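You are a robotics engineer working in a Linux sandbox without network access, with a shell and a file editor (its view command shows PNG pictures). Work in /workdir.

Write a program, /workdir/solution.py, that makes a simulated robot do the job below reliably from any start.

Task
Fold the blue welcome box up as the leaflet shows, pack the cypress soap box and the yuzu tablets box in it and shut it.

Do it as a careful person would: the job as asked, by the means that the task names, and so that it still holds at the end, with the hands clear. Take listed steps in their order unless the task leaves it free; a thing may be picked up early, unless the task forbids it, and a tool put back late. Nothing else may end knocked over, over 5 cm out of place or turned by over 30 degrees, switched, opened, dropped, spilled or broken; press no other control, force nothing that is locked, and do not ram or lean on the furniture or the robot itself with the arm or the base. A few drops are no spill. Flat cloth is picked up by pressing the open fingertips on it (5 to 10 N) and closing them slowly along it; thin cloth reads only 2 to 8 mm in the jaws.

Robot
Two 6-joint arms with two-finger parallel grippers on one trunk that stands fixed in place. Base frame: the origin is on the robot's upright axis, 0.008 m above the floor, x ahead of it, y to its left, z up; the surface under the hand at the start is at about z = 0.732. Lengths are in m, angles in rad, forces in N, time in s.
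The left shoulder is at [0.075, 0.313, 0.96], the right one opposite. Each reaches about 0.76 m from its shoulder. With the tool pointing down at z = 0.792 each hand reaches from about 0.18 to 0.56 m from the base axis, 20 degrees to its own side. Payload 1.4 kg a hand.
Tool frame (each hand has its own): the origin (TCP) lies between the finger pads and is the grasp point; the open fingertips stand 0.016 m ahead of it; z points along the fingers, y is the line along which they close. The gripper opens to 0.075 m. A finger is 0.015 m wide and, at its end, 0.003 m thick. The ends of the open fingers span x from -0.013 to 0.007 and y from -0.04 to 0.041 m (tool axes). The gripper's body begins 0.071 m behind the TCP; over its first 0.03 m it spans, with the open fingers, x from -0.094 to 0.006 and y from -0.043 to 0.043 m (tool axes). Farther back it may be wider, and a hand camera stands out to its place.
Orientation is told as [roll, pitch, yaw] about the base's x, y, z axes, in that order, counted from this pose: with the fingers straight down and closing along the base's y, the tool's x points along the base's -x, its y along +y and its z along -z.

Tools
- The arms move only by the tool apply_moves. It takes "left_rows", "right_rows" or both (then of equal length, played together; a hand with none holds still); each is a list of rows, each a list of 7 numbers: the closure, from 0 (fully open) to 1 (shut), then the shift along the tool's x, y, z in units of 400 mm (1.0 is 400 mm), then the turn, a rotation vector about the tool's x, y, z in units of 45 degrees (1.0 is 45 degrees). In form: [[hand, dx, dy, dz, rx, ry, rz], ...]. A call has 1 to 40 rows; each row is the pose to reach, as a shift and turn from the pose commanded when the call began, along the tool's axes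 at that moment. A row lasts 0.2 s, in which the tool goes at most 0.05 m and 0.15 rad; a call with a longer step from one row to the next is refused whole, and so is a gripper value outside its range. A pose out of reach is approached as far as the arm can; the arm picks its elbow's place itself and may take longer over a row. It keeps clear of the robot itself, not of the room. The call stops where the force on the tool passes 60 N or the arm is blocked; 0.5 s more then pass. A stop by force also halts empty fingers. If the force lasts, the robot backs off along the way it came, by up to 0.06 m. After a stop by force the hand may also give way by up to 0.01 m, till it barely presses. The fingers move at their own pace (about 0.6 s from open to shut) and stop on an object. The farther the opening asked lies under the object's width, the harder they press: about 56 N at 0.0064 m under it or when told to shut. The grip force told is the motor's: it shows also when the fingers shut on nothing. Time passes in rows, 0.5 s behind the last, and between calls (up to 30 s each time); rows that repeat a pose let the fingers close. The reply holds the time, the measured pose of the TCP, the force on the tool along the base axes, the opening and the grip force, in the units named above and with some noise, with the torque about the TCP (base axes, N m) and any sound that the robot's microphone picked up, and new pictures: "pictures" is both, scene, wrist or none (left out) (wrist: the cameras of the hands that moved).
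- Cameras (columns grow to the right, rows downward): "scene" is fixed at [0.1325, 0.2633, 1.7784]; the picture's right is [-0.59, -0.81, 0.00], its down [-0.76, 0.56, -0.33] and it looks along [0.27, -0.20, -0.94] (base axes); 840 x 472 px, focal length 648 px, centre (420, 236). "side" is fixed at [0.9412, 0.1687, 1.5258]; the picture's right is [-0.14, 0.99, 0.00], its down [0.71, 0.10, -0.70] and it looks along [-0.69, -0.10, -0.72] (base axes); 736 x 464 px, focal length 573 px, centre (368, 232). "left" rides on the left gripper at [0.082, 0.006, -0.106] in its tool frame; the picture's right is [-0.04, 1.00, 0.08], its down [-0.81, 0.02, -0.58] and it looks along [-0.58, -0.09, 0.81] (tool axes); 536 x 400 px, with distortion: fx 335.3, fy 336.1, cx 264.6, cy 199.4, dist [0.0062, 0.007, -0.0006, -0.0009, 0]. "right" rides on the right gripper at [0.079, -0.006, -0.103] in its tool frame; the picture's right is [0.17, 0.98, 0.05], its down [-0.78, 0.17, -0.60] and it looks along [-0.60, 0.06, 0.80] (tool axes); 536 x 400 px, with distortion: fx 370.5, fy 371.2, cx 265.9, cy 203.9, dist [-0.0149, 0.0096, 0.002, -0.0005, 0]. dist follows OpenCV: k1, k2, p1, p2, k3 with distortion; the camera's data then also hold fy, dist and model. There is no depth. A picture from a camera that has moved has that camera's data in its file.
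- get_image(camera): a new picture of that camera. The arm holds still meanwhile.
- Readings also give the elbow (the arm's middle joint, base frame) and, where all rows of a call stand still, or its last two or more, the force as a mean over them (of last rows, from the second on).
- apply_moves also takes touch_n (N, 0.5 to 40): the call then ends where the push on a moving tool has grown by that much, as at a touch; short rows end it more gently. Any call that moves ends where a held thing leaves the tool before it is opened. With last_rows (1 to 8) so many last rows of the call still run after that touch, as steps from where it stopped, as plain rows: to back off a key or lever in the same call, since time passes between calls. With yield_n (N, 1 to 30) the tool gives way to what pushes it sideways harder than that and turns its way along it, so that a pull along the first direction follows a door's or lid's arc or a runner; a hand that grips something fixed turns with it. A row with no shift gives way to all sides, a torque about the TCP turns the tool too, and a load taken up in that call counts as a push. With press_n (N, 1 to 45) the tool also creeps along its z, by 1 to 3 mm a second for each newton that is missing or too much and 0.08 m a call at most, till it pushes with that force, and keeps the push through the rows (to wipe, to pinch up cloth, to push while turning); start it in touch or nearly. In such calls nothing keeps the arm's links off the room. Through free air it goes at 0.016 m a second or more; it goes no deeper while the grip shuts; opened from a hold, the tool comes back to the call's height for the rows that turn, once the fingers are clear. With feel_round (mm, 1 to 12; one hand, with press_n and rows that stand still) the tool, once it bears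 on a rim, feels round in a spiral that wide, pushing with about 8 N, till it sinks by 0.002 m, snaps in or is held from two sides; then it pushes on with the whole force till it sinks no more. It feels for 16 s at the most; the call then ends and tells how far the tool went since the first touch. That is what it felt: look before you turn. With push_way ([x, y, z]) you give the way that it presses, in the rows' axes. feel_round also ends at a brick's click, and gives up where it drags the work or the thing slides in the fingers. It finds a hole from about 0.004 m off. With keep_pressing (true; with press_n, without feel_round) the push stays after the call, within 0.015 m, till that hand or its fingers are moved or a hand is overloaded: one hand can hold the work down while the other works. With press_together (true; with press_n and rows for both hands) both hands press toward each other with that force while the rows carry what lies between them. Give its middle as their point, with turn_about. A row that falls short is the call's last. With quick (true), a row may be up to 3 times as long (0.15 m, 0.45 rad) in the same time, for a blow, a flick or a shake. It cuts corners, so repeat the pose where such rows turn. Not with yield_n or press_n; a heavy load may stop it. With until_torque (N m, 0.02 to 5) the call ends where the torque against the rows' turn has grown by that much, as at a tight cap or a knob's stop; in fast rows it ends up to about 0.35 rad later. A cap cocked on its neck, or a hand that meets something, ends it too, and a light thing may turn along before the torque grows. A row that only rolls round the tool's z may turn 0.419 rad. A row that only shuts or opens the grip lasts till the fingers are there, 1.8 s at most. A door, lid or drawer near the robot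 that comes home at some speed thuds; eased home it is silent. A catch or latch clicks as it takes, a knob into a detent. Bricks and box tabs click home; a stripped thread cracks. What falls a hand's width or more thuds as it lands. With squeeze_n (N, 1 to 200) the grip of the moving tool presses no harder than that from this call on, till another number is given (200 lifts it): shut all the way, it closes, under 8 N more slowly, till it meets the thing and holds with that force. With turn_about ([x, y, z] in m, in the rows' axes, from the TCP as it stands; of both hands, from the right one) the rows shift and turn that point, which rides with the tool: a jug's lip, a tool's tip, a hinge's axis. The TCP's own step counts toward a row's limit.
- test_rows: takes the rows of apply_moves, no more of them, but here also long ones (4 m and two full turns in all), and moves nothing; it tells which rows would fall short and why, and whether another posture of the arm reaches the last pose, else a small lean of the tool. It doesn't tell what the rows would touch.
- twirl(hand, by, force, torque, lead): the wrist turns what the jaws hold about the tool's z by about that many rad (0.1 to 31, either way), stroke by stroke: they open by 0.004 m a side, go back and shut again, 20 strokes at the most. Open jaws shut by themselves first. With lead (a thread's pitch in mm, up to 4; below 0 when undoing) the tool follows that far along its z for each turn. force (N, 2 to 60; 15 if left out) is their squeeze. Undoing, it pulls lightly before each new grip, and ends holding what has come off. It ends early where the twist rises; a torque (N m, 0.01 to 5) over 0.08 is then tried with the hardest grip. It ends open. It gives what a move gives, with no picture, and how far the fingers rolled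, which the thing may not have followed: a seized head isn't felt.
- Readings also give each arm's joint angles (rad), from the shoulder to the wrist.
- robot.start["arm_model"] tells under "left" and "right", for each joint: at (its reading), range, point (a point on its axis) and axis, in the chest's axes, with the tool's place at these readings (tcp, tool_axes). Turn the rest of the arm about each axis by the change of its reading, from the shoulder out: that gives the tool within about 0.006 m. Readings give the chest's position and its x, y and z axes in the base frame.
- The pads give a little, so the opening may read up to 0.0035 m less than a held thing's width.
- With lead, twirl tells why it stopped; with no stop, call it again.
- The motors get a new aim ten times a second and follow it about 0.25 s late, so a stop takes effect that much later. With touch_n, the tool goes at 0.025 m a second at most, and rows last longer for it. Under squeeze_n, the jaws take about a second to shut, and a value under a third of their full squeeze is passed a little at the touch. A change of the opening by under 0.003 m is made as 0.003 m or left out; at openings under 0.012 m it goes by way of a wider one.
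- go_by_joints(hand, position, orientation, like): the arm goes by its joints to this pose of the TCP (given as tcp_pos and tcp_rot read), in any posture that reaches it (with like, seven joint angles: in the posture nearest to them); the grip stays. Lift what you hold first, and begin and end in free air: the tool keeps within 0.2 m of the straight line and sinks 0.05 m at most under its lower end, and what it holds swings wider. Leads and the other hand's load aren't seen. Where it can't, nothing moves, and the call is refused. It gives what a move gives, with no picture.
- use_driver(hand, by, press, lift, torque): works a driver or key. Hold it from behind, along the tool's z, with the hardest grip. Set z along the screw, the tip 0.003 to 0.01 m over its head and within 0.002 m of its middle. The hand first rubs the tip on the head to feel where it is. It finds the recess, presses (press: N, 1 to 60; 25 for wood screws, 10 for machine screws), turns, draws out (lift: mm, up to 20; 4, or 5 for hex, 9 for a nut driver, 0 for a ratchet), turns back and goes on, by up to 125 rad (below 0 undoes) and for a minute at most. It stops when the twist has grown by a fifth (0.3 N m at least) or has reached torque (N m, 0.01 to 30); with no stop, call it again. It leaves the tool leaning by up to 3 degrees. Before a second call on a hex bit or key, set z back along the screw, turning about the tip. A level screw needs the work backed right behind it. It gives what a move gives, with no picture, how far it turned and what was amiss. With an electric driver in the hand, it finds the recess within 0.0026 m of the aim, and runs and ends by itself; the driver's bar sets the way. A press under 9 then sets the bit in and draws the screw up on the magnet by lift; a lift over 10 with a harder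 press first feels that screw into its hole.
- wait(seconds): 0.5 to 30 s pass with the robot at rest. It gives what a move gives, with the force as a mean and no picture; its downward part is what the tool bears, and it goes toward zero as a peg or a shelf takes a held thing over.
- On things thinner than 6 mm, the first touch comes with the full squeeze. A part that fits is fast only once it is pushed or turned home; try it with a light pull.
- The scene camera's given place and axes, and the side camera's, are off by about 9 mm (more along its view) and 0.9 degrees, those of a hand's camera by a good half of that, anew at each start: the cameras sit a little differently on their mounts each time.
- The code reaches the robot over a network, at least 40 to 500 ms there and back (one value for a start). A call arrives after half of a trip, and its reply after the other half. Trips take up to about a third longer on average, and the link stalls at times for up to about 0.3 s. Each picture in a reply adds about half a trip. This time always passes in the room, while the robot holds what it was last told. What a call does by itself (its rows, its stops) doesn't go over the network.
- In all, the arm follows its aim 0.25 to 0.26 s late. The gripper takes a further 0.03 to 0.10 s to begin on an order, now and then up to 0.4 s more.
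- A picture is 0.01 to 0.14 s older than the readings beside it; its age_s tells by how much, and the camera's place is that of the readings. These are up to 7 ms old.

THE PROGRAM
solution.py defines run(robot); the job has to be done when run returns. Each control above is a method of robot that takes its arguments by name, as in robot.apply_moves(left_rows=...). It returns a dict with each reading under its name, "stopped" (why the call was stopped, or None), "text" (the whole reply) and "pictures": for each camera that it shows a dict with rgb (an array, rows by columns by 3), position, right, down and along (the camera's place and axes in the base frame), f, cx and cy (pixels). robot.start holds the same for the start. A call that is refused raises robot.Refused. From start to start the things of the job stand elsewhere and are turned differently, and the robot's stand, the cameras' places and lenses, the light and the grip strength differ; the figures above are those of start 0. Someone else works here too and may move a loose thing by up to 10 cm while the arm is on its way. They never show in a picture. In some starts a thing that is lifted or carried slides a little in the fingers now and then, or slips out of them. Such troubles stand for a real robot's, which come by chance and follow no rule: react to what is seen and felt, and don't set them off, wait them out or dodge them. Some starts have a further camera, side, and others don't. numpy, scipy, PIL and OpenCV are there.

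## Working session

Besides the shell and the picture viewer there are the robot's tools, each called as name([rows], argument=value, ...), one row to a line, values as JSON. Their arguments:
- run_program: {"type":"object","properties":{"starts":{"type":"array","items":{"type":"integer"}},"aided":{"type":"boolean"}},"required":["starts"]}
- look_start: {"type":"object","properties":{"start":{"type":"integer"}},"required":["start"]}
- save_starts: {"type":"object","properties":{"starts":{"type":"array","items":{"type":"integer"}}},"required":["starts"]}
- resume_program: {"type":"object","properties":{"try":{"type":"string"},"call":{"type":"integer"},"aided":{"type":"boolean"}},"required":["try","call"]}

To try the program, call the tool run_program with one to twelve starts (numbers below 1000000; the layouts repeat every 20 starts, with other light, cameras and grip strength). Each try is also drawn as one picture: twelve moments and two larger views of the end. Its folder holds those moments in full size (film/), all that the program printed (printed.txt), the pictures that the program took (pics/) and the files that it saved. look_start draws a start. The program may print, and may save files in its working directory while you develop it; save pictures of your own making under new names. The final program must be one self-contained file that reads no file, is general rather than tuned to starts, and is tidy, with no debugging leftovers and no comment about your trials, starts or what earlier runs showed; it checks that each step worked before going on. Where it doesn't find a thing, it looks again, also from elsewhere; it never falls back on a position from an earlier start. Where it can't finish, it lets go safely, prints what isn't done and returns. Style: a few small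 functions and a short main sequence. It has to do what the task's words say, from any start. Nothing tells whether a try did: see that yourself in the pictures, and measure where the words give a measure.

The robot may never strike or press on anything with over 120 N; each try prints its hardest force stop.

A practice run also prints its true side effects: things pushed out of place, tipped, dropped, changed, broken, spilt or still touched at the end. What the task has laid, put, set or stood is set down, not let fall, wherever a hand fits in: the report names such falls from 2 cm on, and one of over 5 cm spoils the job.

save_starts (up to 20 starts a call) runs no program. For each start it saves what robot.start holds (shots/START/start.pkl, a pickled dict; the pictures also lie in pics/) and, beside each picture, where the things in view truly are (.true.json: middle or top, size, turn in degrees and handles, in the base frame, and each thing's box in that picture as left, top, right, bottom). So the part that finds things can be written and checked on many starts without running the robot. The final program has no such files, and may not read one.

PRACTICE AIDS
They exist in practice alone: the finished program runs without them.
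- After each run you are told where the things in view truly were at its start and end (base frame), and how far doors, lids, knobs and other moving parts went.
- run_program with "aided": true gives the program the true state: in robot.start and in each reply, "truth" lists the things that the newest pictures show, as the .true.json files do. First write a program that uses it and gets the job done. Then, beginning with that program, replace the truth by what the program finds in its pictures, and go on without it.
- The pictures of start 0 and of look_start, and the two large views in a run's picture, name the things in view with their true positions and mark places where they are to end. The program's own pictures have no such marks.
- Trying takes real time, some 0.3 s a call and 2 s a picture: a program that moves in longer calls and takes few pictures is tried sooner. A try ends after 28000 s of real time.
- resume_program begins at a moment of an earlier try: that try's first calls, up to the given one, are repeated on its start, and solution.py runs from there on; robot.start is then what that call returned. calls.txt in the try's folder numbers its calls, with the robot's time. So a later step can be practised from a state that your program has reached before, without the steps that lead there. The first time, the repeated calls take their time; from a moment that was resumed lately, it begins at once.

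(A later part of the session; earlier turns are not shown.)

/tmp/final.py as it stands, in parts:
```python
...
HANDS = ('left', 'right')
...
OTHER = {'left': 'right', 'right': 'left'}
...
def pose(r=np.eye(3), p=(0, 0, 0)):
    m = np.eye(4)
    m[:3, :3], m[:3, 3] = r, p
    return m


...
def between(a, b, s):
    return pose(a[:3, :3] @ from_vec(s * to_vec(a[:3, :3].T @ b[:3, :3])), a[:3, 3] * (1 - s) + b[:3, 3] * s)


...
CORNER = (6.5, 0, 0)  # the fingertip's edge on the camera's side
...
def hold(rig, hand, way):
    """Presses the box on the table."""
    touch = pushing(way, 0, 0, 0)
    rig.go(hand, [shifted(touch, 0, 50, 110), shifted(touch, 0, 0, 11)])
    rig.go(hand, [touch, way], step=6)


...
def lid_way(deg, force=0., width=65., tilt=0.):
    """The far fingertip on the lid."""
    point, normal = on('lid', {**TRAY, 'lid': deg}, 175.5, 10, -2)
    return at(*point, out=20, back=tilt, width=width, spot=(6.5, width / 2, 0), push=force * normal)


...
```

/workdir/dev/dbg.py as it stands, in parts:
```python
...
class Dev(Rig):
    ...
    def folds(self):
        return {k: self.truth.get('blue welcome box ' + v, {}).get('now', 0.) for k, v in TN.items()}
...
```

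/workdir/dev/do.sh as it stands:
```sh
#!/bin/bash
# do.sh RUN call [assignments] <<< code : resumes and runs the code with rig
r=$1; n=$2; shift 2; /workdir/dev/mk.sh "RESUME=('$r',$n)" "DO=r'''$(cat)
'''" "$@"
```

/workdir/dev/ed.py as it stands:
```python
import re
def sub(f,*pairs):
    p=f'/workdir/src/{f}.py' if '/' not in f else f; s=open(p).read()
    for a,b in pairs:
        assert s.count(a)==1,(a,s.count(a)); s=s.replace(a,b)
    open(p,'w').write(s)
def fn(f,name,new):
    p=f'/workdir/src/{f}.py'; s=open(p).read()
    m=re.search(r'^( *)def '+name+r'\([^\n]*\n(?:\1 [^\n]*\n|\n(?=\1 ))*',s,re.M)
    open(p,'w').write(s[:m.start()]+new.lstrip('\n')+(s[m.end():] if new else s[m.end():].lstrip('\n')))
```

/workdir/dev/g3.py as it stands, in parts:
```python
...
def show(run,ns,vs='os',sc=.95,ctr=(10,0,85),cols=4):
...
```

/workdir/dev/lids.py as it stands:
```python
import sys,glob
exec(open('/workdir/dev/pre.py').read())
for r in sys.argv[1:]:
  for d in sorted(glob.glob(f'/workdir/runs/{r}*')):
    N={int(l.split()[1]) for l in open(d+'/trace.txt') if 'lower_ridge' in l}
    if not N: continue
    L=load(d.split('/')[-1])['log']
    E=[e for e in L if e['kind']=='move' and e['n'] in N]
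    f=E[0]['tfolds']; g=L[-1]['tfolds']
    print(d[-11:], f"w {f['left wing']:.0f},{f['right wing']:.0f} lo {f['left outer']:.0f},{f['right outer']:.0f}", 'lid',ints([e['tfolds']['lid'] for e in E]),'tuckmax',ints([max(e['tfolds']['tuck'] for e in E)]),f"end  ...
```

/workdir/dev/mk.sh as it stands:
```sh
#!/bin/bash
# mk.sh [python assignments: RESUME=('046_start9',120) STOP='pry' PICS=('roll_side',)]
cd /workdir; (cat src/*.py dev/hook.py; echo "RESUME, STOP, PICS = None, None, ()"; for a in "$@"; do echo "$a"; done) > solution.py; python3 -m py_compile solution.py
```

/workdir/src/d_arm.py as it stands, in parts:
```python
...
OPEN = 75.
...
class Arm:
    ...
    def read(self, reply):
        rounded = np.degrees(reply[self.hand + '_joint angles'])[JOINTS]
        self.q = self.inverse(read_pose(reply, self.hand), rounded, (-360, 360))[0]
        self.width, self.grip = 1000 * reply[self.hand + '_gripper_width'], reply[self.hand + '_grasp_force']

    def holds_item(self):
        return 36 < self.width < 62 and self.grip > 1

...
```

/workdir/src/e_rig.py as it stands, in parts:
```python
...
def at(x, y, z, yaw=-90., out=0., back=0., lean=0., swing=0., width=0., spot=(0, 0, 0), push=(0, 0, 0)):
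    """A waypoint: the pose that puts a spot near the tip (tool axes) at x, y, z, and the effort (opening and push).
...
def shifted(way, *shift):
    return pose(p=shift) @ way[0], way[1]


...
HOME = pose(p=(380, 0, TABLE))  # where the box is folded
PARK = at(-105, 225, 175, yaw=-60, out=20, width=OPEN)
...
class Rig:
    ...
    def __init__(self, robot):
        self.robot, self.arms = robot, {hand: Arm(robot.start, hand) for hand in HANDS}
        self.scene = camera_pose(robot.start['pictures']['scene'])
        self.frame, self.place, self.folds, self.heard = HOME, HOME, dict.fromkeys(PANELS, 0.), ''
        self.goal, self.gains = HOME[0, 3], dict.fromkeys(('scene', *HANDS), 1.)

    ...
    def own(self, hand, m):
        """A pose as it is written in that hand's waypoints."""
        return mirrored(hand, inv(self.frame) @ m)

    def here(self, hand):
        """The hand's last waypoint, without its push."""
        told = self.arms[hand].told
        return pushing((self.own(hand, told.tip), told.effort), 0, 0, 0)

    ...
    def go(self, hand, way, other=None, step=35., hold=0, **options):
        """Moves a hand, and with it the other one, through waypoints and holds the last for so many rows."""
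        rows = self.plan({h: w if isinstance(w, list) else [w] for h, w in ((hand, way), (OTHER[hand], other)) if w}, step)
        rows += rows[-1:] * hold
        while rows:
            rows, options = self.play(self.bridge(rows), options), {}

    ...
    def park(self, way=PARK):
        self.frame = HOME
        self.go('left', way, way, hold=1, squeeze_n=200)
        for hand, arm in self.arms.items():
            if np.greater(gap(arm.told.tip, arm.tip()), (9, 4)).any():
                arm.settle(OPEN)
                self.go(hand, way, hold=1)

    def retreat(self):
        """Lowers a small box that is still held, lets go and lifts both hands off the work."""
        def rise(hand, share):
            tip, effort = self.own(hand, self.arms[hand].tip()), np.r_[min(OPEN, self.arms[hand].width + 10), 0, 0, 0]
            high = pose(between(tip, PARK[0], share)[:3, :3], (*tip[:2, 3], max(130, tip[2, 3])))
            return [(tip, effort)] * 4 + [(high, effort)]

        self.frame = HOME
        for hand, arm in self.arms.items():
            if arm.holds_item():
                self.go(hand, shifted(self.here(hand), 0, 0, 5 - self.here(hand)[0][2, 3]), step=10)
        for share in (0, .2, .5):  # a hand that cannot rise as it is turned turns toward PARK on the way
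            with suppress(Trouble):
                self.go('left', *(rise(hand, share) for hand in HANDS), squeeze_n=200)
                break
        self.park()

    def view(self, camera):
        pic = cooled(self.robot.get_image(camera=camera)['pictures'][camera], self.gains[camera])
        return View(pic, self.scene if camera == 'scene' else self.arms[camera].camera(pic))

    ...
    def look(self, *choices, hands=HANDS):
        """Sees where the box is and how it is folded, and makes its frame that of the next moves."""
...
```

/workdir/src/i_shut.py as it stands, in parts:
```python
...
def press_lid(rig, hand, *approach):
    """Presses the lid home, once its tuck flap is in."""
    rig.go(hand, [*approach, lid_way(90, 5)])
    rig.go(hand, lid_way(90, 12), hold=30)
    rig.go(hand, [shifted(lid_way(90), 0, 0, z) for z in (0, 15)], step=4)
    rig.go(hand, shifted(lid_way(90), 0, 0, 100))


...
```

```bash
cd /workdir && tail -8 dev/g3.py | cut -c1-400; cat dev/pre.py | head -20 | cut -c1-200; python3 - <<'EOF'
exec(open('/workdir/dev/g3.py').read())
show('114_start310',(237,238,239),'bst',1.3,(40,60,70))
EOF
```

```text
            for m,t in e['items'].values():
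                s=500*np.array(t['size']); P.append((carry(inv(e['tbox'])@m,boxp((-s[0],s[0]),(-s[1],s[1]),(0,17))),(80,230,230)))
            O+=[draw(P,*VIEWS[v],sc=sc,ctr=ctr,text=f"{e['n']} {e['tag']}") for v in vs]
    grid(O,min(cols,len(O)))
def stiff(way,x=380,y=0):
    a=A0; a.base=pose(p=(-x,-y,-740)); q,_=a.command(way[0],np.zeros(3),np.array([0.,40,80,50,90,0]))
    t,p,ax=a.forward(q); J=np.cross(ax,carry(t,(0,0,TIP))-p).T
    return inv(J@np.diag(1/STIFFNESS+np.radians(SAG))@J.T/1000)
import json,glob,pickle,time,sys,os
os.environ.setdefault('OMP_NUM_THREADS','1'); os.environ.setdefault('OPENBLAS_NUM_THREADS','1')
for _f in sorted(glob.glob('/workdir/src/*.py')): exec(compile(open(_f).read(),_f,'exec'))
np.set_printoptions(precision=1,suppress=True,linewidth=200)
def shot(k):
    T={}
    for f in glob.glob(f'/workdir/shots/{k}/pics/*.true.json'):
        d=json.load(open(f)); d=d if isinstance(d,list) else d.get('things',d)
        for t in d: T[t['name']]=t
    return pickle.load(open(f'/workdir/shots/{k}/start.pkl','rb')),T
def tplace(T):
    b=T['blue welcome box']; return pose(rz(b['yaw']+90),1000*np.array(b['centre'])-[0,0,1.5])
def xyw(m): return np.r_[m[:2,3],to_vec(m[:3,:3])[2]]
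def short(k): return ''.join(w[0] for w in k.split()) if ' ' in k else k
def ints(v): return ','.join(str(int(round(x))) for x in v)
def grid(O,n,path='/workdir/v/m.png'):
    O=list(O)
    while len(O)%n: O.append(O[0]*0)
    cv2.imwrite(path,np.vstack([np.hstack(O[i:i+n]) for i in range(0,len(O),n)]))
def overlay(v,place,folds,size=(480,400),box=None,reach=3,text=''):
```

View /workdir/v/m.png

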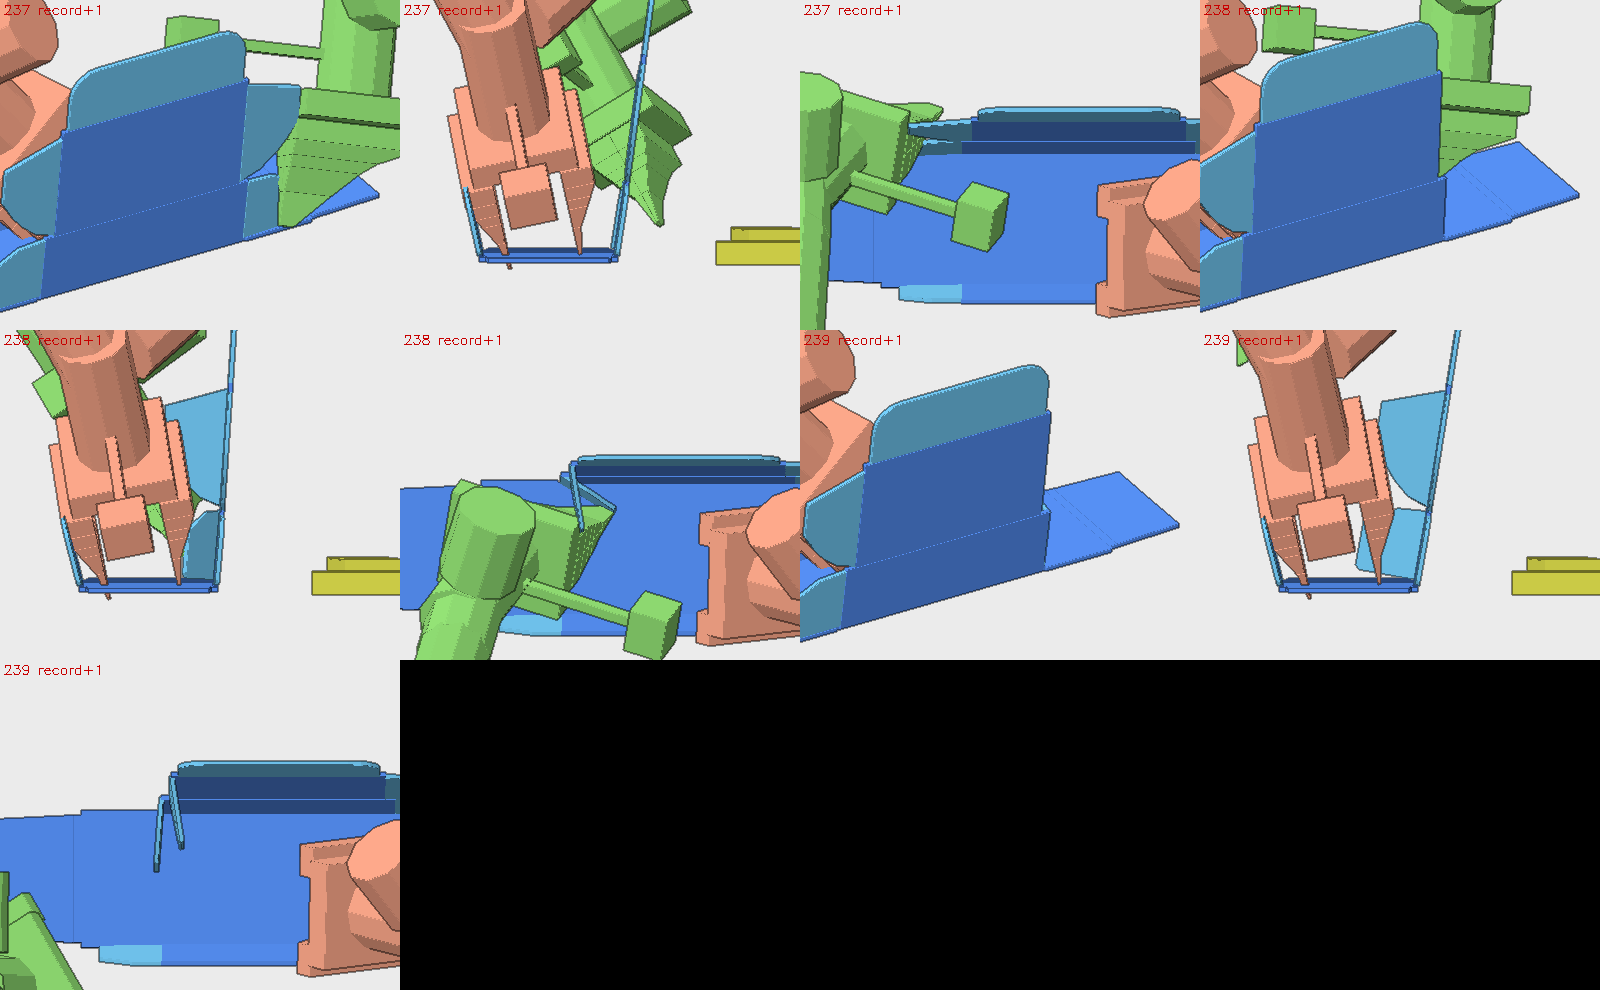

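```bash
cd /workdir && python3 dev/lids.py 114; awk '$2>=545' runs/114_start303/trace.txt | cut -c1-200
```

```text
14_start301 w 93,93 lo 90,90 lid 10,16,25,29,35,39,45,52,57,62,66,71 tuckmax 117 end 91.5 w 93,93
14_start303 w 93,90 lo 90,90 lid 11,16,26,31,36,39,46,52,58,63,67 tuckmax 117 end 86.4 w 92,90
14_start305 w 92,94 lo 90,90 lid 12,20,31,34,39,42,48,55,60,65,68 tuckmax 120 end 91.5 w 92,94
14_start307 w 92,92 lo 90,90 lid 12,20,30,35,40,37,42,44,48,52,56,62,69 tuckmax 128 end 91.4 w 92,92
14_start308 w 90,91 lo 90,90 lid 11,19,29,32,37,42,46,52,58,62,67 tuckmax 120 end 91.5 w 90,91
14_start309 w 92,93 lo 90,90 lid 12,19,30,34,39,44,49,52,54,58,59,62,67 tuckmax 125 end 91.3 w 92,93
14_start314 w 94,92 lo 90,90 lid 10,15,23,30,35,39,44,50,56,60,58,62,67 tuckmax 133 end 91.3 w 94,92
14_start315 w 90,92 lo 90,90 lid 10,16,24,31,36,40,47,53,59,63,65,69 tuckmax 121 end 91.4 w 90,92
14_start316 w 92,92 lo 90,90 lid 11,17,28,32,36,42,47,53,58,63,66,69 tuckmax 122 end 91.4 w 92,92
14_start326 w 93,92 lo 90,90 lid 10,16,25,31,34,38,44,50,56,61,65,70 tuckmax 119 end 91.5 w 93,92
14_start362 w 91,91 lo 90,90 lid 13,22,32,36,41,45,50,57,62,68 tuckmax 113 end 91.5 w 91,91
1 545 fold_wing+14 rw=91|| r 48,94,110 e-1,0,1
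1 546 fold_wing+15 || r -104,226,176 e1,1,1
1 547 free_front+2 || l -54,43,28 e1,-2,3 w2
1 548 free_front+3 || l -107,223,175 e-2,-2,0
1 549 park+2 || l -105,223,176 e0,-2,1 r -105,224,176 e0,-1,1
0 552   look 391,-13,2 e0,1,1 rw90+2
0 552 close_lid right
1 553 hold+3 || l 3,116,51 e3,-2,3
1 554 hold+4 || l 0,119,35 e0,1,-2
1 555 hold_side+6 lt=94 li=85|| l -3,118,30 e-3,0,-7
0 557   look 391,-13,2 e1,2,0 
1 558 fold_tuck+6 || r 53,29,183 e0,-1,2
1 559 fold_tuck+7 || r 53,29,183 e0,-1,2
1 560 fold_tuck+8 || r 53,29,181 e0,-1,0 w2
1 561 fold_tuck+9 back=87 lid=-6 tuck=91|box 0,-3,0| r 52,30,162 e-1,0,2 w2
1 562 fold_tuck+10 back=90 lid=0 tuck=58|box 0,-3,0| r 34,30,171 e0,0,0 w2
1 563 fold_tuck+11 tuck=51|box 0,-3,0| r 29,30,226 e-1,0,1
1 564 close_lid+7 |box 0,-3,0| r 63,4,201 e1,0,2
1 565 close_lid+8 lid=6 tuck=86|box 0,-3,0| r 38,8,159 e-3,4,-3
1 566 lower_ridge+6 lid=11 tuck=98|box 0,-3,0| r 22,7,148 e-8,3,-2
1 567 lower_ridge+6 back=91 lid=16 tuck=104|box 0,-3,0| r 14,7,140 e-4,3,-3
1 568 lower_ridge+6 lid=26|box 0,-3,0| r 4,8,129 e-6,4,-3
1 569 lower_ridge+6 lid=31|box 0,-3,0| r -2,8,123 e-7,4,-2
1 570 lower_ridge+6 lid=36 tuck=107|box 0,-3,0| r -7,9,118 e-7,5,0
1 571 lower_ridge+6 lid=39 tuck=113|box 0,-3,0| r -9,9,114 e-2,5,2
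1 572 lower_ridge+6 lid=46|box 0,-3,0| r -15,9,107 e-3,5,1
1 573 lower_ridge+6 lid=52 tuck=117|box 0,-3,0| r -18,10,99 e-2,6,0
1 574 lower_ridge+6 lid=58|box 0,-3,0| r -22,9,92 e-3,5,0
1 575 lower_ridge+6 lid=63|box 0,-3,0| r -24,9,85 e-2,5,-1
1 576 lower_ridge+6 lid=67|box 0,-3,0| r -25,9,80 e-2,5,-1
1 577 close_lid+10 lid=70 tuck=109|box 0,-3,0| r -29,7,74 e-1,3,0
1 578 close_lid+11 lid=77 tuck=100|box 0,-3,0| r -35,7,69 e-2,3,-5
1 579 close_lid+12 lid=82 tuck=97|box 0,-3,0| r -43,6,69 e2,2,-4
1 580 press_lid+2 lid=90 tuck=89|box 0,-3,0| r -43,6,60 e3,2,-4
1 581 press_lid+3 |box 0,-3,0| r -44,6,58 e2,2,-7
1 582 press_lid+4 lid=86 tuck=93|box 0,-3,0| r -47,6,76 e-1,2,-3
1 583 press_lid+5 |box 0,-3,0| r -47,6,160 e-1,2,-5
1 584 let_go+1 |box 0,-4,0| l 0,166,144 e0,-3,-3
1 585 park+2 |box 0,-4,0| l -104,224,175 e1,-1,0 r -104,224,175 e1,-1,0
0 585   c 13,0,-89 z3 t0 y 9,-2,-89 z22 t0
0 588   look 391,-17,3 e0,0,1 lid86+5 tuck93-8
0 588 DONE
```

```bash
cd /workdir && python3 - <<'EOF'
import sys; sys.path.insert(0,'dev')
from ed import sub
sub('g_fold', ('''    hold(rig, OTHER[hand], at(4, 37, 9, out=35, back=13, width=54, spot=CORNER, push=(0, 0, -34)))
''', '''    hold(rig, OTHER[hand], at(4, 37, 9, out=35, back=13, width=54, spot=CORNER, push=(0, 0, -34)))
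    rig.look(hands=[hand])
'''))
EOF
dev/do.sh 114_start303 552 "FINE=('lid','tuck','left wing','right wing','front')" <<'EOF'
for a in rig.arms.values():
    a.read(rig.robot.start)
rig.folds.update(lid=88., tuck=90.)
rig.look()
hand='right'
for force, hold_, step in ((12, 30, 4), (12, 75, .5), (22, 40, .5)):
    rig.go(hand, [shifted(lid_way(90), 0, 0, 100), lid_way(90, 5)])
    rig.go(hand, lid_way(90, force), hold=hold_)
    for f in (6, 3): rig.go(hand, lid_way(90, f), hold=2)
    for z in (0, 3, 6, 9, 15): rig.go(hand, shifted(lid_way(90), 0, 0, z), step=step)
    rig.go(hand, shifted(lid_way(90), 0, 0, 100), hold=20)
EOF
```

```text
(no output)
```

resume_program(try="114_start303", call=588, aided=true)

```text
start 303: the program ran to its end; ended at 1293 s after 35 calls; force stops 0; side effects: none; picture: runs/115_start303/film.png
truly, at the start (base frame, m): blue welcome box middle [0.312, 0.087, 0.739], turned -86.0 degrees; cypress soap box middle [0.396, -0.213, 0.747], turned 151.0 degrees; blue welcome box inside top [0.316, 0.087, 0.74], turned -86.0 degrees; yuzu tablets box middle [0.488, 0.367, 0.745], turned -16.0 degrees; blue welcome box right front ear middle [0.241, -0.031, 0.739], turned to -0.0 degrees (shut 90.0, open 0.0); blue welcome box right outer wall middle [0.32, -0.036, 0.739], turned to -0.0 degrees (shut 90.0, open 0.0); blue welcome box right wall top middle [0.322, -0.068, 0.739], turned to -0.0 degrees (shut 90.0, open 0.0); blue welcome box right inner wall middle [0.324, -0.099, 0.739], turned to -0.0 degrees (shut 90.0, open 0.0); blue welcome box front wall middle [0.232, 0.081, 0.739], turned to 0.0 degrees (shut 90.0, open 0.0); blue welcome box right back ear middle [0.398, -0.021, 0.739], turned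 to 0.0 degrees (shut 90.0, open 0.0); blue welcome box back wall middle [0.393, 0.092, 0.739], turned to -0.0 degrees (shut 90.0, open 0.0); blue welcome box right lid wing middle [0.478, -0.006, 0.739], turned to 0.0 degrees (shut 90.0, open 0.0); blue welcome box left front ear middle [0.226, 0.194, 0.739], turned to -0.0 degrees (shut 90.0, open 0.0); blue welcome box lid middle [0.471, 0.097, 0.739], turned to -0.0 degrees (shut 90.0, open 0.0); blue welcome box left outer wall middle [0.305, 0.209, 0.739], turned to -0.0 degrees (shut 90.0, open 0.0); blue welcome box left back ear middle [0.384, 0.204, 0.739], turned to 0.0 degrees (shut 90.0, open 0.0)
truly, at the end (base frame, m): blue welcome box middle [0.404, -0.011, 0.739], turned -86.0 degrees; cypress soap box middle [0.415, -0.011, 0.75], turned -85.0 degrees; blue welcome box inside top [0.408, -0.011, 0.74], turned -86.0 degrees; yuzu tablets box middle [0.411, -0.013, 0.767], turned -85.0 degrees; blue welcome box lid middle [0.404, -0.011, 0.796], turned to 89.2 degrees (shut 90.0, open 0.0); blue welcome box tuck flap middle [0.355, -0.015, 0.771], turned to 90.4 degrees (shut 90.0, open 0.0); blue welcome box front wall middle [0.352, -0.015, 0.767], turned to 89.3 degrees (shut 90.0, open 0.0); blue welcome box right wall top middle [0.41, -0.101, 0.796], turned to 93.0 degrees (shut 90.0, open 0.0); blue welcome box right lid wing middle [0.41, -0.093, 0.775], turned to 90.4 degrees (shut 90.0, open 0.0); blue welcome box right front ear middle [0.381, -0.103, 0.766], turned to 89.4 degrees (shut 90.0, open 0.0); blue welcome box right inner wall middle [0.41, -0.097, 0.768], turned to 86.2 degrees (shut 90.0, open 0.0); blue welcome box left wall top middle [0.397, 0.079, 0.796], turned to 94.1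 degrees (shut 90.0, open 0.0); blue welcome box right outer wall middle [0.411, -0.104, 0.768], turned to 89.5 degrees (shut 90.0, open 0.0); blue welcome box left lid wing middle [0.398, 0.07, 0.775], turned to 92.5 degrees (shut 90.0, open 0.0); blue welcome box back wall middle [0.455, -0.007, 0.768], turned to 91.0 degrees (shut 90.0, open 0.0); blue welcome box right back ear middle [0.439, -0.099, 0.766], turned to 89.5 degrees (shut 90.0, open 0.0)
truly, parts that move: blue welcome box right front ear turns from 90 (shut) to 0 (open) degrees: -0 at the start, -7.4 to 157.6 on the way, 89.4 at the end; blue welcome box right outer wall turns from 90 (shut) to 0 (open) degrees: -0 at the start, -0.4 to 90.4 on the way, 89.5 at the end; blue welcome box right wall top turns from 90 (shut) to 0 (open) degrees: -0 at the start, -0.5 to 98.9 on the way, 93 at the end; blue welcome box right inner wall turns from 90 (shut) to 0 (open) degrees: -0 at the start, -0.1 to 111.6 on the way, 86.2 at the end; blue welcome box front wall turns from 90 (shut) to 0 (open) degrees: 0 at the start, 0 to 141.4 on the way, 89.3 at the end; blue welcome box right back ear turns from 90 (shut) to 0 (open) degrees: 0 at the start, -5.8 to 148.8 on the way, 89.5 at the end; blue welcome box back wall turns from 90 (shut) to 0 (open) degrees: -0 at the start, -0 to 139.8 on the way, 91 at the end; blue welcome box right lid wing turns from 90 (shut) to 0 (open) degrees: 0 at the start, -0.2 to 157.3 on the way, 90.4 at the end
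STOP 1348 s
```

```bash
cd /workdir && cut -c1-200 runs/115_start303/trace.txt
```

```text
0 555   look 391,-17,3 e0,0,1 front88+2 back90-0 lid-0+88 tuck-0+90 lfe89+0 lbe89+0 lw92-0 lo90+0 lt94-5 li85+4 rfe89+0 rbe90+0 rw90+2 ro90+0 rt93-4 ri86+3
1 556 <module>+6 lid=92 tuck=88 lt=94 li=85|box 3,2,-1| r -49,9,60 e-3,5,-4 91.5 88.0 92.5 90.4 89.3
1 557 <module>+7 |box 3,2,-1| r -50,9,58 e-4,5,-6 91.5 88.0 92.5 90.4 89.3
1 558 <module>+8 |box 3,2,-1| r -49,10,59 e-3,6,-5 91.5 88.0 92.5 90.4 89.3
1 559 <module>+8 |box 3,2,-1| r -50,9,60 e-3,5,-4 91.5 88.0 92.5 90.4 89.3
1 560 <module>+9 |box 3,2,-1| r -48,7,62 e-2,3,-2 90.3 89.3 92.5 90.4 89.3
1 561 <module>+9 lid=88 tuck=91|box 3,2,-1| r -48,5,64 e-1,1,-3 88.5 91.1 92.5 90.4 89.3
1 562 <module>+9 |box 3,2,-1| r -48,6,67 e-1,2,-3 88.5 91.1 92.5 90.4 89.3
1 563 <module>+9 |box 3,2,-1| r -47,5,71 e-1,1,-2 88.5 91.1 92.5 90.4 89.3
1 564 <module>+9 |box 3,2,-1| r -47,5,76 e0,1,-3 88.5 91.1 92.5 90.4 89.3
1 565 <module>+10 |box 3,2,-1| r -47,5,161 e-1,1,-4 88.5 91.1 92.5 90.4 89.3
1 566 <module>+6 lid=92 tuck=88|box 7,4,-1| r -50,7,59 e-3,3,-5 91.5 88.1 92.5 90.4 89.2
1 567 <module>+7 |box 7,4,-1| r -50,8,58 e-3,4,-6 91.5 88.0 92.5 90.4 89.3
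1 568 <module>+7 |box 7,4,-1| r -50,8,58 e-3,4,-6 91.5 88.0 92.5 90.4 89.3
1 569 <module>+8 |box 7,4,-1| r -49,8,59 e-3,4,-5 91.5 88.0 92.5 90.4 89.3
1 570 <module>+8 |box 7,4,-1| r -49,8,60 e-2,4,-4 91.5 88.0 92.5 90.4 89.3
1 571 <module>+9 |box 7,4,-1| r -49,7,62 e-2,3,-2 90.5 89.1 92.5 90.4 89.3
1 572 <module>+9 lid=90 tuck=90|box 7,4,-1| r -47,6,64 e-1,2,-3 89.7 89.9 92.5 90.4 89.3
1 573 <module>+9 |box 7,4,-1| r -48,6,68 e-1,2,-2 89.7 89.9 92.5 90.4 89.3
1 574 <module>+9 |box 7,4,-1| r -47,5,70 e0,1,-3 89.7 89.9 92.5 90.4 89.3
1 575 <module>+9 |box 7,4,-1| r -47,5,76 e-1,1,-3 89.7 89.9 92.5 90.4 89.3
1 576 <module>+10 |box 7,4,-1| r -47,5,161 e0,2,-4 89.7 89.9 92.5 90.4 89.3
1 577 <module>+6 lid=92 tuck=88|box 11,8,-1| r -47,8,59 e-1,4,-5 91.5 88.0 92.5 90.4 89.3
1 578 <module>+7 |box 11,8,-1| r -49,9,56 e-3,5,-8 91.5 88.0 92.5 90.4 89.2
1 579 <module>+7 |box 11,8,-1| r -49,9,56 e-3,5,-8 91.5 88.0 92.5 90.4 89.2
1 580 <module>+8 |box 11,8,-1| r -49,7,59 e-2,3,-5 91.5 88.1 92.5 90.4 89.3
1 581 <module>+8 |box 11,8,-1| r -48,7,60 e-2,3,-5 91.5 88.1 92.5 90.4 89.3
1 582 <module>+9 |box 11,8,-1| r -48,6,61 e-1,2,-3 91.2 88.4 92.5 90.4 89.3
1 583 <module>+9 lid=89 tuck=90|box 11,8,-1| r -47,6,64 e-1,2,-3 89.2 90.4 92.5 90.4 89.3
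1 584 <module>+9 |box 11,8,-1| r -47,6,67 e-1,2,-3 89.2 90.4 92.5 90.4 89.3
1 585 <module>+9 |box 11,8,-1| r -47,6,70 e-1,2,-3 89.2 90.4 92.5 90.4 89.3
1 586 <module>+9 |box 11,8,-1| r -48,6,75 e-1,2,-4 89.2 90.4 92.5 90.4 89.3
1 587 <module>+10 |box 11,8,-1| r -47,6,161 e-1,2,-4 89.2 90.4 92.5 90.4 89.3
0 587 STOP
```

```bash
cd /workdir && python3 - <<'EOF'
import sys; sys.path.insert(0,'dev')
from ed import sub
s=open('src/e_rig.py').read()
a=s.index('    def retreat(self):'); b=s.index('    def view(self, camera):')
sub('e_rig', (s[a:b], '''    def withdraw(self, hand):
        """Lowers a small box that the hand still holds, lets go and lifts the hand off the work."""
        arm = self.arms[hand]
        if arm.holds_item():
            self.go(hand, shifted(self.here(hand), 0, 0, 5 - self.here(hand)[0][2, 3]), step=10)
        for share in (0, .2, .5):  # a hand that cannot rise as it is turned turns toward PARK on the way
            tip, effort = self.own(hand, arm.tip()), np.r_[min(OPEN, arm.width + 10), 0, 0, 0]
            high = pose(between(tip, PARK[0], share)[:3, :3], (*tip[:2, 3], max(130, tip[2, 3])))
            with suppress(Trouble):
                self.go(hand, [(tip, effort)] * 4 + [(high, effort), PARK], squeeze_n=200)
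                return

    def retreat(self):
        """Takes away first the hand that was at work, and then the one that may be holding the box."""
        self.frame = HOME
        for hand in (self.busy, OTHER[self.busy]):
            self.withdraw(hand)
        self.park()

'''),
("self.goal, self.gains = HOME[0, 3], dict.fromkeys(('scene', *HANDS), 1.)", "self.goal, self.busy, self.gains = HOME[0, 3], 'left', dict.fromkeys(('scene', *HANDS), 1.)"),
("        rows += rows[-1:] * hold\n", "        rows, self.busy = rows + rows[-1:] * hold, hand\n"))
sub('i_shut', ('''    rig.go(hand, lid_way(90, 12), hold=30)
    rig.go(hand, [shifted(lid_way(90), 0, 0, z) for z in (0, 15)], step=4)
''', '''    rig.go(hand, lid_way(90, 12), hold=100)
    rig.go(hand, [*(lid_way(90, force) for force in range(10, -1, -2)), shifted(lid_way(90), 0, 0, 15)], step=.7)
'''), ('"""Presses the lid home, once its tuck flap is in."""', '"""Presses the lid home, once its tuck flap is in, till its crease has set, and eases off."""'))
EOF
dev/mk.sh "RESUME=('114_start310',378)" "STOP='put_in'"
```

```text
(no output)
```

resume_program(try="114_start310", call=378, aided=true)

```text
start 310: the program ran to its end; ended at 1069 s after 123 calls; force stops 0; side effects: none; picture: runs/116_start310/film.png
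truly, at the start (base frame, m): blue welcome box middle [0.394, 0.13, 0.739], turned -95.0 degrees; cypress soap box middle [0.581, -0.092, 0.746], turned 88.0 degrees; blue welcome box inside top [0.398, 0.13, 0.74], turned -95.0 degrees; yuzu tablets box middle [0.56, 0.368, 0.745], turned 99.0 degrees; blue welcome box left inner wall middle [0.411, 0.316, 0.739], turned to -0.0 degrees (shut 90.0, open 0.0); blue welcome box left wall top middle [0.408, 0.284, 0.739], turned to -0.0 degrees (shut 90.0, open 0.0); blue welcome box left front ear middle [0.326, 0.249, 0.739], turned to -0.0 degrees (shut 90.0, open 0.0); blue welcome box left outer wall middle [0.405, 0.252, 0.739], turned to -0.0 degrees (shut 90.0, open 0.0); blue pyjama top middle [0.609, 0.72, 0.771], its own corners (two of the hem, then the upper outer ends) [[0.647, 0.626, 0.741], [0.645, 0.718, 0.739], [0.676, 0.793, 0.741], [0.516, 0.679, 0.738]], the middle of its top edge [0.563, 0.812, 0.748], 23% lying open; blue welcome box right inner wall middle [0.377, -0.055, 0.739], turned to -0.0 degrees (shut 90.0, open 0.0)
truly, at the end (base frame, m): blue welcome box middle [0.395, 0.014, 0.739], turned -95.0 degrees; cypress soap box middle [0.556, -0.201, 0.746], turned 0.0 degrees; blue welcome box inside top [0.399, 0.014, 0.74], turned -95.0 degrees; yuzu tablets box middle [0.56, 0.368, 0.745], turned 99.0 degrees; blue welcome box right lid wing middle [0.441, -0.093, 0.847], turned to 1.3 degrees (shut 90.0, open 0.0); blue welcome box right wall top middle [0.388, -0.076, 0.797], turned to 93.5 degrees (shut 90.0, open 0.0); blue welcome box left wall top middle [0.404, 0.123, 0.796], turned to 75.0 degrees (shut 90.0, open 0.0); blue welcome box right front ear middle [0.359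, -0.073, 0.767], turned to 89.4 degrees (shut 90.0, open 0.0); blue welcome box left lid wing middle [0.436, 0.098, 0.847], turned to 77.8 degrees (shut 90.0, open 0.0); blue welcome box left front ear middle [0.373, 0.106, 0.767], turned to 89.1 degrees (shut 90.0, open 0.0); blue welcome box right outer wall middle [0.388, -0.079, 0.768], turned to 89.5 degrees (shut 90.0, open 0.0); blue welcome box left inner wall middle [0.402, 0.092, 0.8], turned to 29.2 degrees (shut 90.0, open 0.0); blue welcome box right inner wall middle [0.389, -0.072, 0.768], turned to 85.8 degrees (shut 90.0, open 0.0); blue welcome box left outer wall middle [0.404, 0.116, 0.766], turned to 71.4 degrees (shut 90.0, open 0.0); blue welcome box right back ear middle [0.418, -0.078, 0.767], turned to 89.4 degrees (shut 90.0, open 0.0); blue welcome box left back ear middle [0.432, 0.102, 0.767], turned to 87.5 degrees (shut 90.0, open 0.0)
truly, parts that move: blue welcome box left inner wall turns from 90 (shut) to 0 (open) degrees: -0 at the start, -0 to 49.1 on the way, 29.2 at the end; blue welcome box left wall top turns from 90 (shut) to 0 (open) degrees: -0 at the start, -0 to 99.6 on the way, 75 at the end; blue welcome box left front ear turns from 90 (shut) to 0 (open) degrees: -0 at the start, -4.4 to 156.8 on the way, 89.1 at the end; blue welcome box left outer wall turns from 90 (shut) to 0 (open) degrees: -0 at the start, -0 to 90.4 on the way, 71.4 at the end; blue welcome box right inner wall turns from 90 (shut) to 0 (open) degrees: -0 at the start, -0 to 110.7 on the way, 85.8 at the end; blue welcome box front wall turns from 90 (shut) to 0 (open) degrees: 0 at the start, 0 to 139.1 on the way, 87.6 at the end; blue welcome box left back ear turns from 90 (shut) to 0 (open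) degrees: 0 at the start, -6.5 to 148.8 on the way, 87.5 at the end; blue welcome box back wall turns from 90 (shut) to 0 (open) degrees: -0 at the start, -0 to 140.4 on the way, 88.3 at the end
FAILED the tab of the left side has not clicked home 1385 s
```

```bash
cd /workdir && grep -v "grip_front\|lift_side" runs/116_start310/trace.txt | cut -c1-170 | head -90; dev/mk.sh "RESUME=('114_start310',234)" "STOP='roll_side'"
```

```text
0 378 roll_side left
0 384   look 390,1,1 e1,0,1 front88-1 back88+0 lfe90+2 lbe85+2 lw55-32 rfe89+1 rbe89-4 ro90-1 rt94-3 ri86+5
1 390 roll_side+10 lbe=85|box -7,0,-1| l -103,225,176 e2,0,1
0 392   look 384,0,1 e1,-1,1 back88+2 lw55-24 lo69-35 lt1-1 li1-1
1 393 turn_side_over+4 lo=33|| l -18,201,16 e-1,-1,2
1 394 turn_side_over+5 lbe=89 lo=85 lt=5 li=4 lw=78|| l -18,135,98 e-1,4,1
1 395 turn_side_over+6 lo=90 lt=74 li=12 lw=85|| l -17,86,68 e7,4,3
1 396 turn_side_over+7 lt=100 li=15 lw=79|| l -16,89,49 e7,3,4
1 397 turn_side_over+8 li=24|box 0,4,0| l -18,80,44 e6,3,7
1 398 turn_side_over+14 front=87 li=46 lw=78|box 10,-1,-3| l -5,79,37 e17,-3,21
0 398 TROUBLE the inner wall does not go down
1 399 withdraw+9 floor=2 lo=74 li=26|box 9,1,-2| l -105,225,175 e0,0,0
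1 400 withdraw+9 floor=0 lt=76|box 3,-2,-3| r -106,222,175 e-1,-3,0
1 401 park+2 |box 3,-2,-3| l -105,225,175 e0,0,0 r -106,222,175 e-1,-3,0
0 404   look 388,-3,-1 e1,-1,1 tuck1-6 lw78-34 lo74-0 lt76-25 li26+30
0 404 roll_side left
0 410   look 390,-2,-1 e1,0,1 back88+4 lw78-29 lt76-25 li26+31
1 411 roll_side+10 || l -105,226,174 e0,1,-1
0 413   look 390,-3,-1 e1,-1,1 back88+4 lw78-29 lo74-0 lt76-21 li26+34
1 414 turn_side_over+10 || l -20,154,75 e2,-1,3
1 415 turn_side_over+11 lo=86 lt=70 lw=81|| l -21,72,76 e1,4,1
1 416 turn_side_over+12 lt=88 li=43 lw=78|box 3,-2,-2| l -22,79,41 e2,2,4
1 417 turn_side_over+14 front=86 lo=90 lt=99 li=49 lw=72|box 12,-5,-4| l -10,78,34 e12,-5,18
0 417 TROUBLE the inner wall does not go down
1 418 withdraw+9 floor=2 front=88 lo=73 li=28|box 9,-2,-3| l -105,226,176 e0,1,1
1 419 withdraw+9 floor=0 lt=76 lw=77|box 3,-4,-3| r -104,224,175 e1,-1,0
1 420 park+2 |box 3,-4,-3| l -105,226,177 e0,1,2 r -104,224,175 e1,-1,0
0 423   look 394,-8,-4 e1,-1,0 lw77-23 lo72-0 lt76-24 li28+29
0 423 roll_side left
0 430   look 380,1,0 e1,-1,1 lw77-23 lt76-24 li28+29
1 431 roll_side+10 || l -104,226,177 e1,1,2
0 433   look 380,2,0 e1,-1,1 back88+5 lw77-22 lo72-0 lt76-20 li28+32
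1 434 turn_side_over+10 || l -22,155,75 e0,1,3
1 435 turn_side_over+11 lo=84 lt=69|| l -22,73,74 e0,5,-1
1 436 turn_side_over+12 lo=87 lt=90 li=42 lw=67|| l -21,79,41 e3,2,5
1 437 turn_side_over+14 lo=90 lt=99 li=46 lw=75|box 10,-3,-3| l -10,79,36 e11,-3,20
0 437 TROUBLE the inner wall does not go down
1 438 withdraw+9 floor=2 lo=73 li=28|box 9,-1,-2| l -107,225,174 e-2,0,-1
1 439 withdraw+9 floor=0 lt=76 lw=78|box 2,-5,-2| r -106,227,173 e-1,2,-2
1 440 park+2 |box 2,-5,-2| l -107,225,174 e-2,0,-1 r -106,227,173 e-1,2,-2
0 443   look 382,-5,-2 e0,-1,0 lw78-22 lo72-1 lt76-24 li28+29
0 443 roll_side left
0 449   look 382,-4,-2 e1,0,0 back88+5 tuck1-4 lw78-22 lt76-24 li28+29
1 450 roll_side+10 || l -106,226,175 e-1,1,0
0 452   look 382,-7,-2 e1,-3,0 back88+5 tuck1-6 lw78-21 lo72-3 lt76-21 li28+32
1 453 turn_side_over+10 |box -1,3,0| l -18,155,73 e4,0,3
1 454 turn_side_over+11 lo=88 lt=68|box -1,3,0| l -22,73,74 e0,4,-1
1 455 turn_side_over+12 lt=91 li=41 lw=68|| l -23,81,41 e1,4,4
1 456 turn_side_over+14 lo=90 lt=99 li=48 lw=75|box 11,-2,-3| l -11,80,35 e11,-3,19
0 456 TROUBLE the inner wall does not go down
1 457 withdraw+9 lo=72 li=29|box 9,0,-2| l -107,224,172 e-2,-1,-3
1 458 withdraw+9 lt=75 lw=78|box 2,-1,-3| r -105,225,173 e0,0,-2
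1 459 park+2 |box 2,-1,-3| l -107,225,172 e-2,0,-3 r -105,225,173 e0,0,-2
0 462   look 384,-11,-5 e1,-4,0 lo72-3 lt75-22 li29+29
0 462 roll_side left
0 469   look 380,1,0 e1,-1,1 lt75-22 li29+29
1 470 roll_side+10 || l -106,226,173 e-1,1,-2
0 472   look 380,1,0 e1,-1,1 back88+2 lo71-1 lt75-20 li29+31
1 473 turn_side_over+10 || l -20,156,72 e2,1,1
1 474 turn_side_over+11 lo=88 lt=68|| l -23,71,75 e-1,3,0
1 475 turn_side_over+12 lt=89 li=43 lw=68|box 3,-2,-2| l -20,78,40 e4,2,3
1 476 turn_side_over+14 lo=90 lt=99 li=47 lw=74|box 12,-4,-3| l -11,78,35 e11,-4,19
0 476 TROUBLE the inner wall does not go down
1 477 withdraw+9 floor=2 lo=72 li=29|box 10,-2,-2| l -105,224,174 e0,-1,-1
1 478 withdraw+9 floor=0 lt=75 lw=78|box 6,-3,-3| r -109,224,173 e-4,-1,-2
1 479 park+2 |box 6,-3,-3| l -105,224,174 e0,-1,-1 r -109,224,173 e-4,-1,-2
0 482   look 387,-2,-2 e1,0,1 lo72-0 lt75-23 li29+28
0 482 roll_side left
0 488   look 388,-2,-3 e1,-1,0 lt75-23 li29+28
1 489 roll_side+10 || l -105,225,175 e0,0,0
0 491   look 388,-2,-3 e1,-1,0 back88+2 lo71-0 lt75-20 li29+31
1 492 turn_side_over+10 || l -19,155,75 e2,1,3
1 493 turn_side_over+11 lo=86 lt=68|| l -22,72,75 e0,4,0
1 494 turn_side_over+12 lo=87 lt=89 li=44 lw=67|box 3,-1,-1| l -22,80,41 e1,3,4
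1 495 turn_side_over+14 front=86 lo=90 lt=99 li=47 lw=74|box 12,-2,-3| l -10,79,35 e12,-3,19
0 495 TROUBLE the inner wall does not go down
1 496 withdraw+9 floor=2 lo=72 li=29|box 11,0,-2| l -105,225,175 e0,0,0
1 497 withdraw+9 floor=0 lt=75 lw=78|box 4,-1,-3| r -104,224,177 e1,-1,2
1 498 park+2 |box 4,-1,-3| l -105,225,175 e0,0,0 r -105,224,177 e0,-1,2
0 501   look 393,-4,-5 e1,0,1 lo71-0 lt75-23 li29+28
0 501 FAILED the tab of the left side has not clicked home
```

resume_program(try="114_start310", call=234, aided=true)

```text
start 310: the program ran to its end; ended at 639 s after 79 calls; force stops 0; side effects: none; picture: runs/117_start310/film.png
truly, at the start (base frame, m): blue welcome box middle [0.394, 0.13, 0.739], turned -95.0 degrees; cypress soap box middle [0.581, -0.092, 0.746], turned 88.0 degrees; blue welcome box inside top [0.398, 0.13, 0.74], turned -95.0 degrees; yuzu tablets box middle [0.56, 0.368, 0.745], turned 99.0 degrees; blue welcome box left inner wall middle [0.411, 0.316, 0.739], turned to -0.0 degrees (shut 90.0, open 0.0); blue welcome box left wall top middle [0.408, 0.284, 0.739], turned to -0.0 degrees (shut 90.0, open 0.0); blue welcome box left front ear middle [0.326, 0.249, 0.739], turned to -0.0 degrees (shut 90.0, open 0.0); blue welcome box left outer wall middle [0.405, 0.252, 0.739], turned to -0.0 degrees (shut 90.0, open 0.0); blue pyjama top middle [0.609, 0.72, 0.771], its own corners (two of the hem, then the upper outer ends) [[0.647, 0.626, 0.741], [0.645, 0.718, 0.739], [0.676, 0.793, 0.741], [0.516, 0.679, 0.738]], the middle of its top edge [0.563, 0.812, 0.748], 23% lying open; blue welcome box right inner wall middle [0.377, -0.055, 0.739], turned to -0.0 degrees (shut 90.0, open 0.0)
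truly, at the end (base frame, m): blue welcome box middle [0.386, 0.05, 0.739], turned -88.0 degrees; cypress soap box middle [0.556, -0.201, 0.746], turned 0.0 degrees; blue welcome box inside top [0.39, 0.05, 0.74], turned -88.0 degrees; yuzu tablets box middle [0.56, 0.368, 0.745], turned 99.0 degrees; blue welcome box left front ear middle [0.346, 0.141, 0.771], turned to 85.9 degrees (shut 90.0, open 0.0); blue welcome box left inner wall middle [0.38, 0.237, 0.739], turned to -0.0 degrees (shut 90.0, open 0.0); blue welcome box left wall top middle [0.381, 0.205, 0.739], turned to 0.0 degrees (shut 90.0, open 0.0); blue welcome box left lid wing middle [0.466, 0.156, 0.842], turned to 1.4 degrees (shut 90.0, open 0.0); blue welcome box left outer wall middle [0.382, 0.173, 0.739], turned to 0.1 degrees (shut 90.0, open 0.0); blue welcome box right inner wall middle [0.392, -0.136, 0.739], turned to 0.3 degrees (shut 90.0, open 0.0); blue welcome box left back ear middle [0.422, 0.144, 0.772], turned to 84.2 degrees (shut 90.0, open 0.0); blue welcome box right front ear middle [0.352, -0.042, 0.771], turned to 86.7 degrees (shut 90.0, open 0.0); blue welcome box right wall top middle [0.391, -0.104, 0.739], turned to -0.3 degrees (shut 90.0, open 0.0); blue welcome box right outer wall middle [0.39, -0.072, 0.739], turned to 0.0 degrees (shut 90.0, open 0.0); blue welcome box front wall middle [0.327, 0.049, 0.766], turned to 74.6 degrees (shut 90.0, open 0.0); blue welcome box right lid wing middle [0.473, -0.05, 0.842], turned to -0.0 degrees (shut 90.0, open 0.0)
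truly, parts that move: blue welcome box left inner wall turns from 90 (shut) to 0 (open) degrees: -0 at the start, -0 to -0 on the way, -0 at the end; blue welcome box left wall top turns from 90 (shut) to 0 (open) degrees: -0 at the start, -0 to 0.1 on the way, 0 at the end; blue welcome box left front ear turns from 90 (shut) to 0 (open) degrees: -0 at the start, -4.4 to 149.8 on the way, 85.9 at the end; blue welcome box left outer wall turns from 90 (shut) to 0 (open) degrees: -0 at the start, -0 to 0.7 on the way, 0.1 at the end; blue welcome box right inner wall turns from 90 (shut) to 0 (open) degrees: -0 at the start, -0 to 0.5 on the way, 0.3 at the end; blue welcome box front wall turns from 90 (shut) to 0 (open) degrees: 0 at the start, 0 to 139.1 on the way, 74.6 at the end; blue welcome box left back ear turns from 90 (shut) to 0 (open) degrees: 0 at the start, -6.5 to 147 on the way, 84.2 at the end; blue welcome box back wall turns from 90 (shut) to 0 (open) degrees: -0 at the start, -0 to 140.4 on the way, 72.5 at the end
STOP 645 s
```

```bash
cd /workdir && grep -v "slide+\|park+" runs/117_start310/trace.txt | cut -c1-170 | head -90
```

```text
0 234 fold_ear left back
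1 235 hold+3 || r 0,35,24 e-3,3,0
1 236 hold+4 front=78|box 2,10,-1| r -2,34,2 e-5,2,-11
0 238   look 388,43,-1 e2,-1,0 front78-2 back81+1
1 239 fold_ear+10 lbe=2|| l 82,120,19 e6,3,5
1 240 fold_ear+11 back=74 lbe=147|box -1,3,0| l 29,56,24 e-5,-4,3
1 241 fold_ear+12 lbe=84|box -1,3,0| l -104,225,176 e1,0,1
1 242 let_go+1 |box -6,-2,0| r -1,95,119 e-2,3,-4
0 250   look 383,40,0 e0,-1,1 front77+0 back74-0 lfe-1-0 lbe84+0 rfe-1+0 rbe-1+1
0 250 slide 
0 265   look 379,28,0 e0,-1,0 front77+0 back74-0 lfe-1+1 lbe84+1 rfe-1-0 rbe-1+0
0 265 fold_ear left front
1 266 hold+3 || r 1,32,23 e-2,0,0
1 267 hold+4 |box 4,13,-1| r -1,29,2 e-4,-3,-10
0 269   look 385,41,0 e2,-1,1 
1 270 fold_ear+10 || l -75,120,11 e3,2,-1
1 271 fold_ear+11 front=75 lfe=150|box 0,3,-1| l -32,57,26 e5,-3,4
1 272 fold_ear+12 lfe=86|box 0,3,-1| l -104,226,176 e1,1,1
1 273 let_go+1 |box -5,-4,0| r -4,94,121 e-2,-1,-1
0 281   look 381,36,0 e1,-1,0 front75+0 back74-0 lfe86-0 lbe84+0 rfe-1-0 rbe-1+1
0 281 fold_ear right back
1 282 hold+3 || l 4,30,29 e1,-2,5
1 283 hold+4 || l -11,32,1 e-15,0,-11
0 285   look 380,36,0 e1,0,0 
1 286 fold_ear+10 rbe=1|| r 84,129,14 e6,11,3
1 287 fold_ear+11 back=72 rbe=146|| r 32,52,30 e-5,-8,7
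1 288 fold_ear+12 rbe=84|| r -106,225,173 e-1,0,-2
1 289 let_go+1 || l 2,84,120 e-1,3,-2
0 297   look 383,36,0 e0,0,0 front75-0 back72+0 lfe86+1 lbe84+0 rfe-1-0 rbe84-0
0 297 fold_ear right front
1 298 hold+3 || l 6,33,27 e2,1,3
1 299 hold+4 || l -8,33,1 e-11,2,-12
0 301   look 383,35,1 e0,0,1 
1 302 fold_ear+10 || r -78,119,14 e0,1,2
1 303 fold_ear+11 rfe=151|| r -33,57,28 e4,-3,6
1 304 fold_ear+12 rfe=87|| r -105,225,175 e0,0,0
1 305 let_go+1 || l 3,82,121 e-1,-1,-2
0 313   look 384,33,1 e1,0,0 front75+0 back72-0 lfe86+1 lbe84+0 rfe87-1 rbe84-0
0 313 STOP
```

```bash
cd /workdir && dev/mk.sh && tail -2 solution.py
```

```text
FIX, ONCE, FINE, DO = {}, False, (), None
RESUME, STOP, PICS = None, None, ()
```

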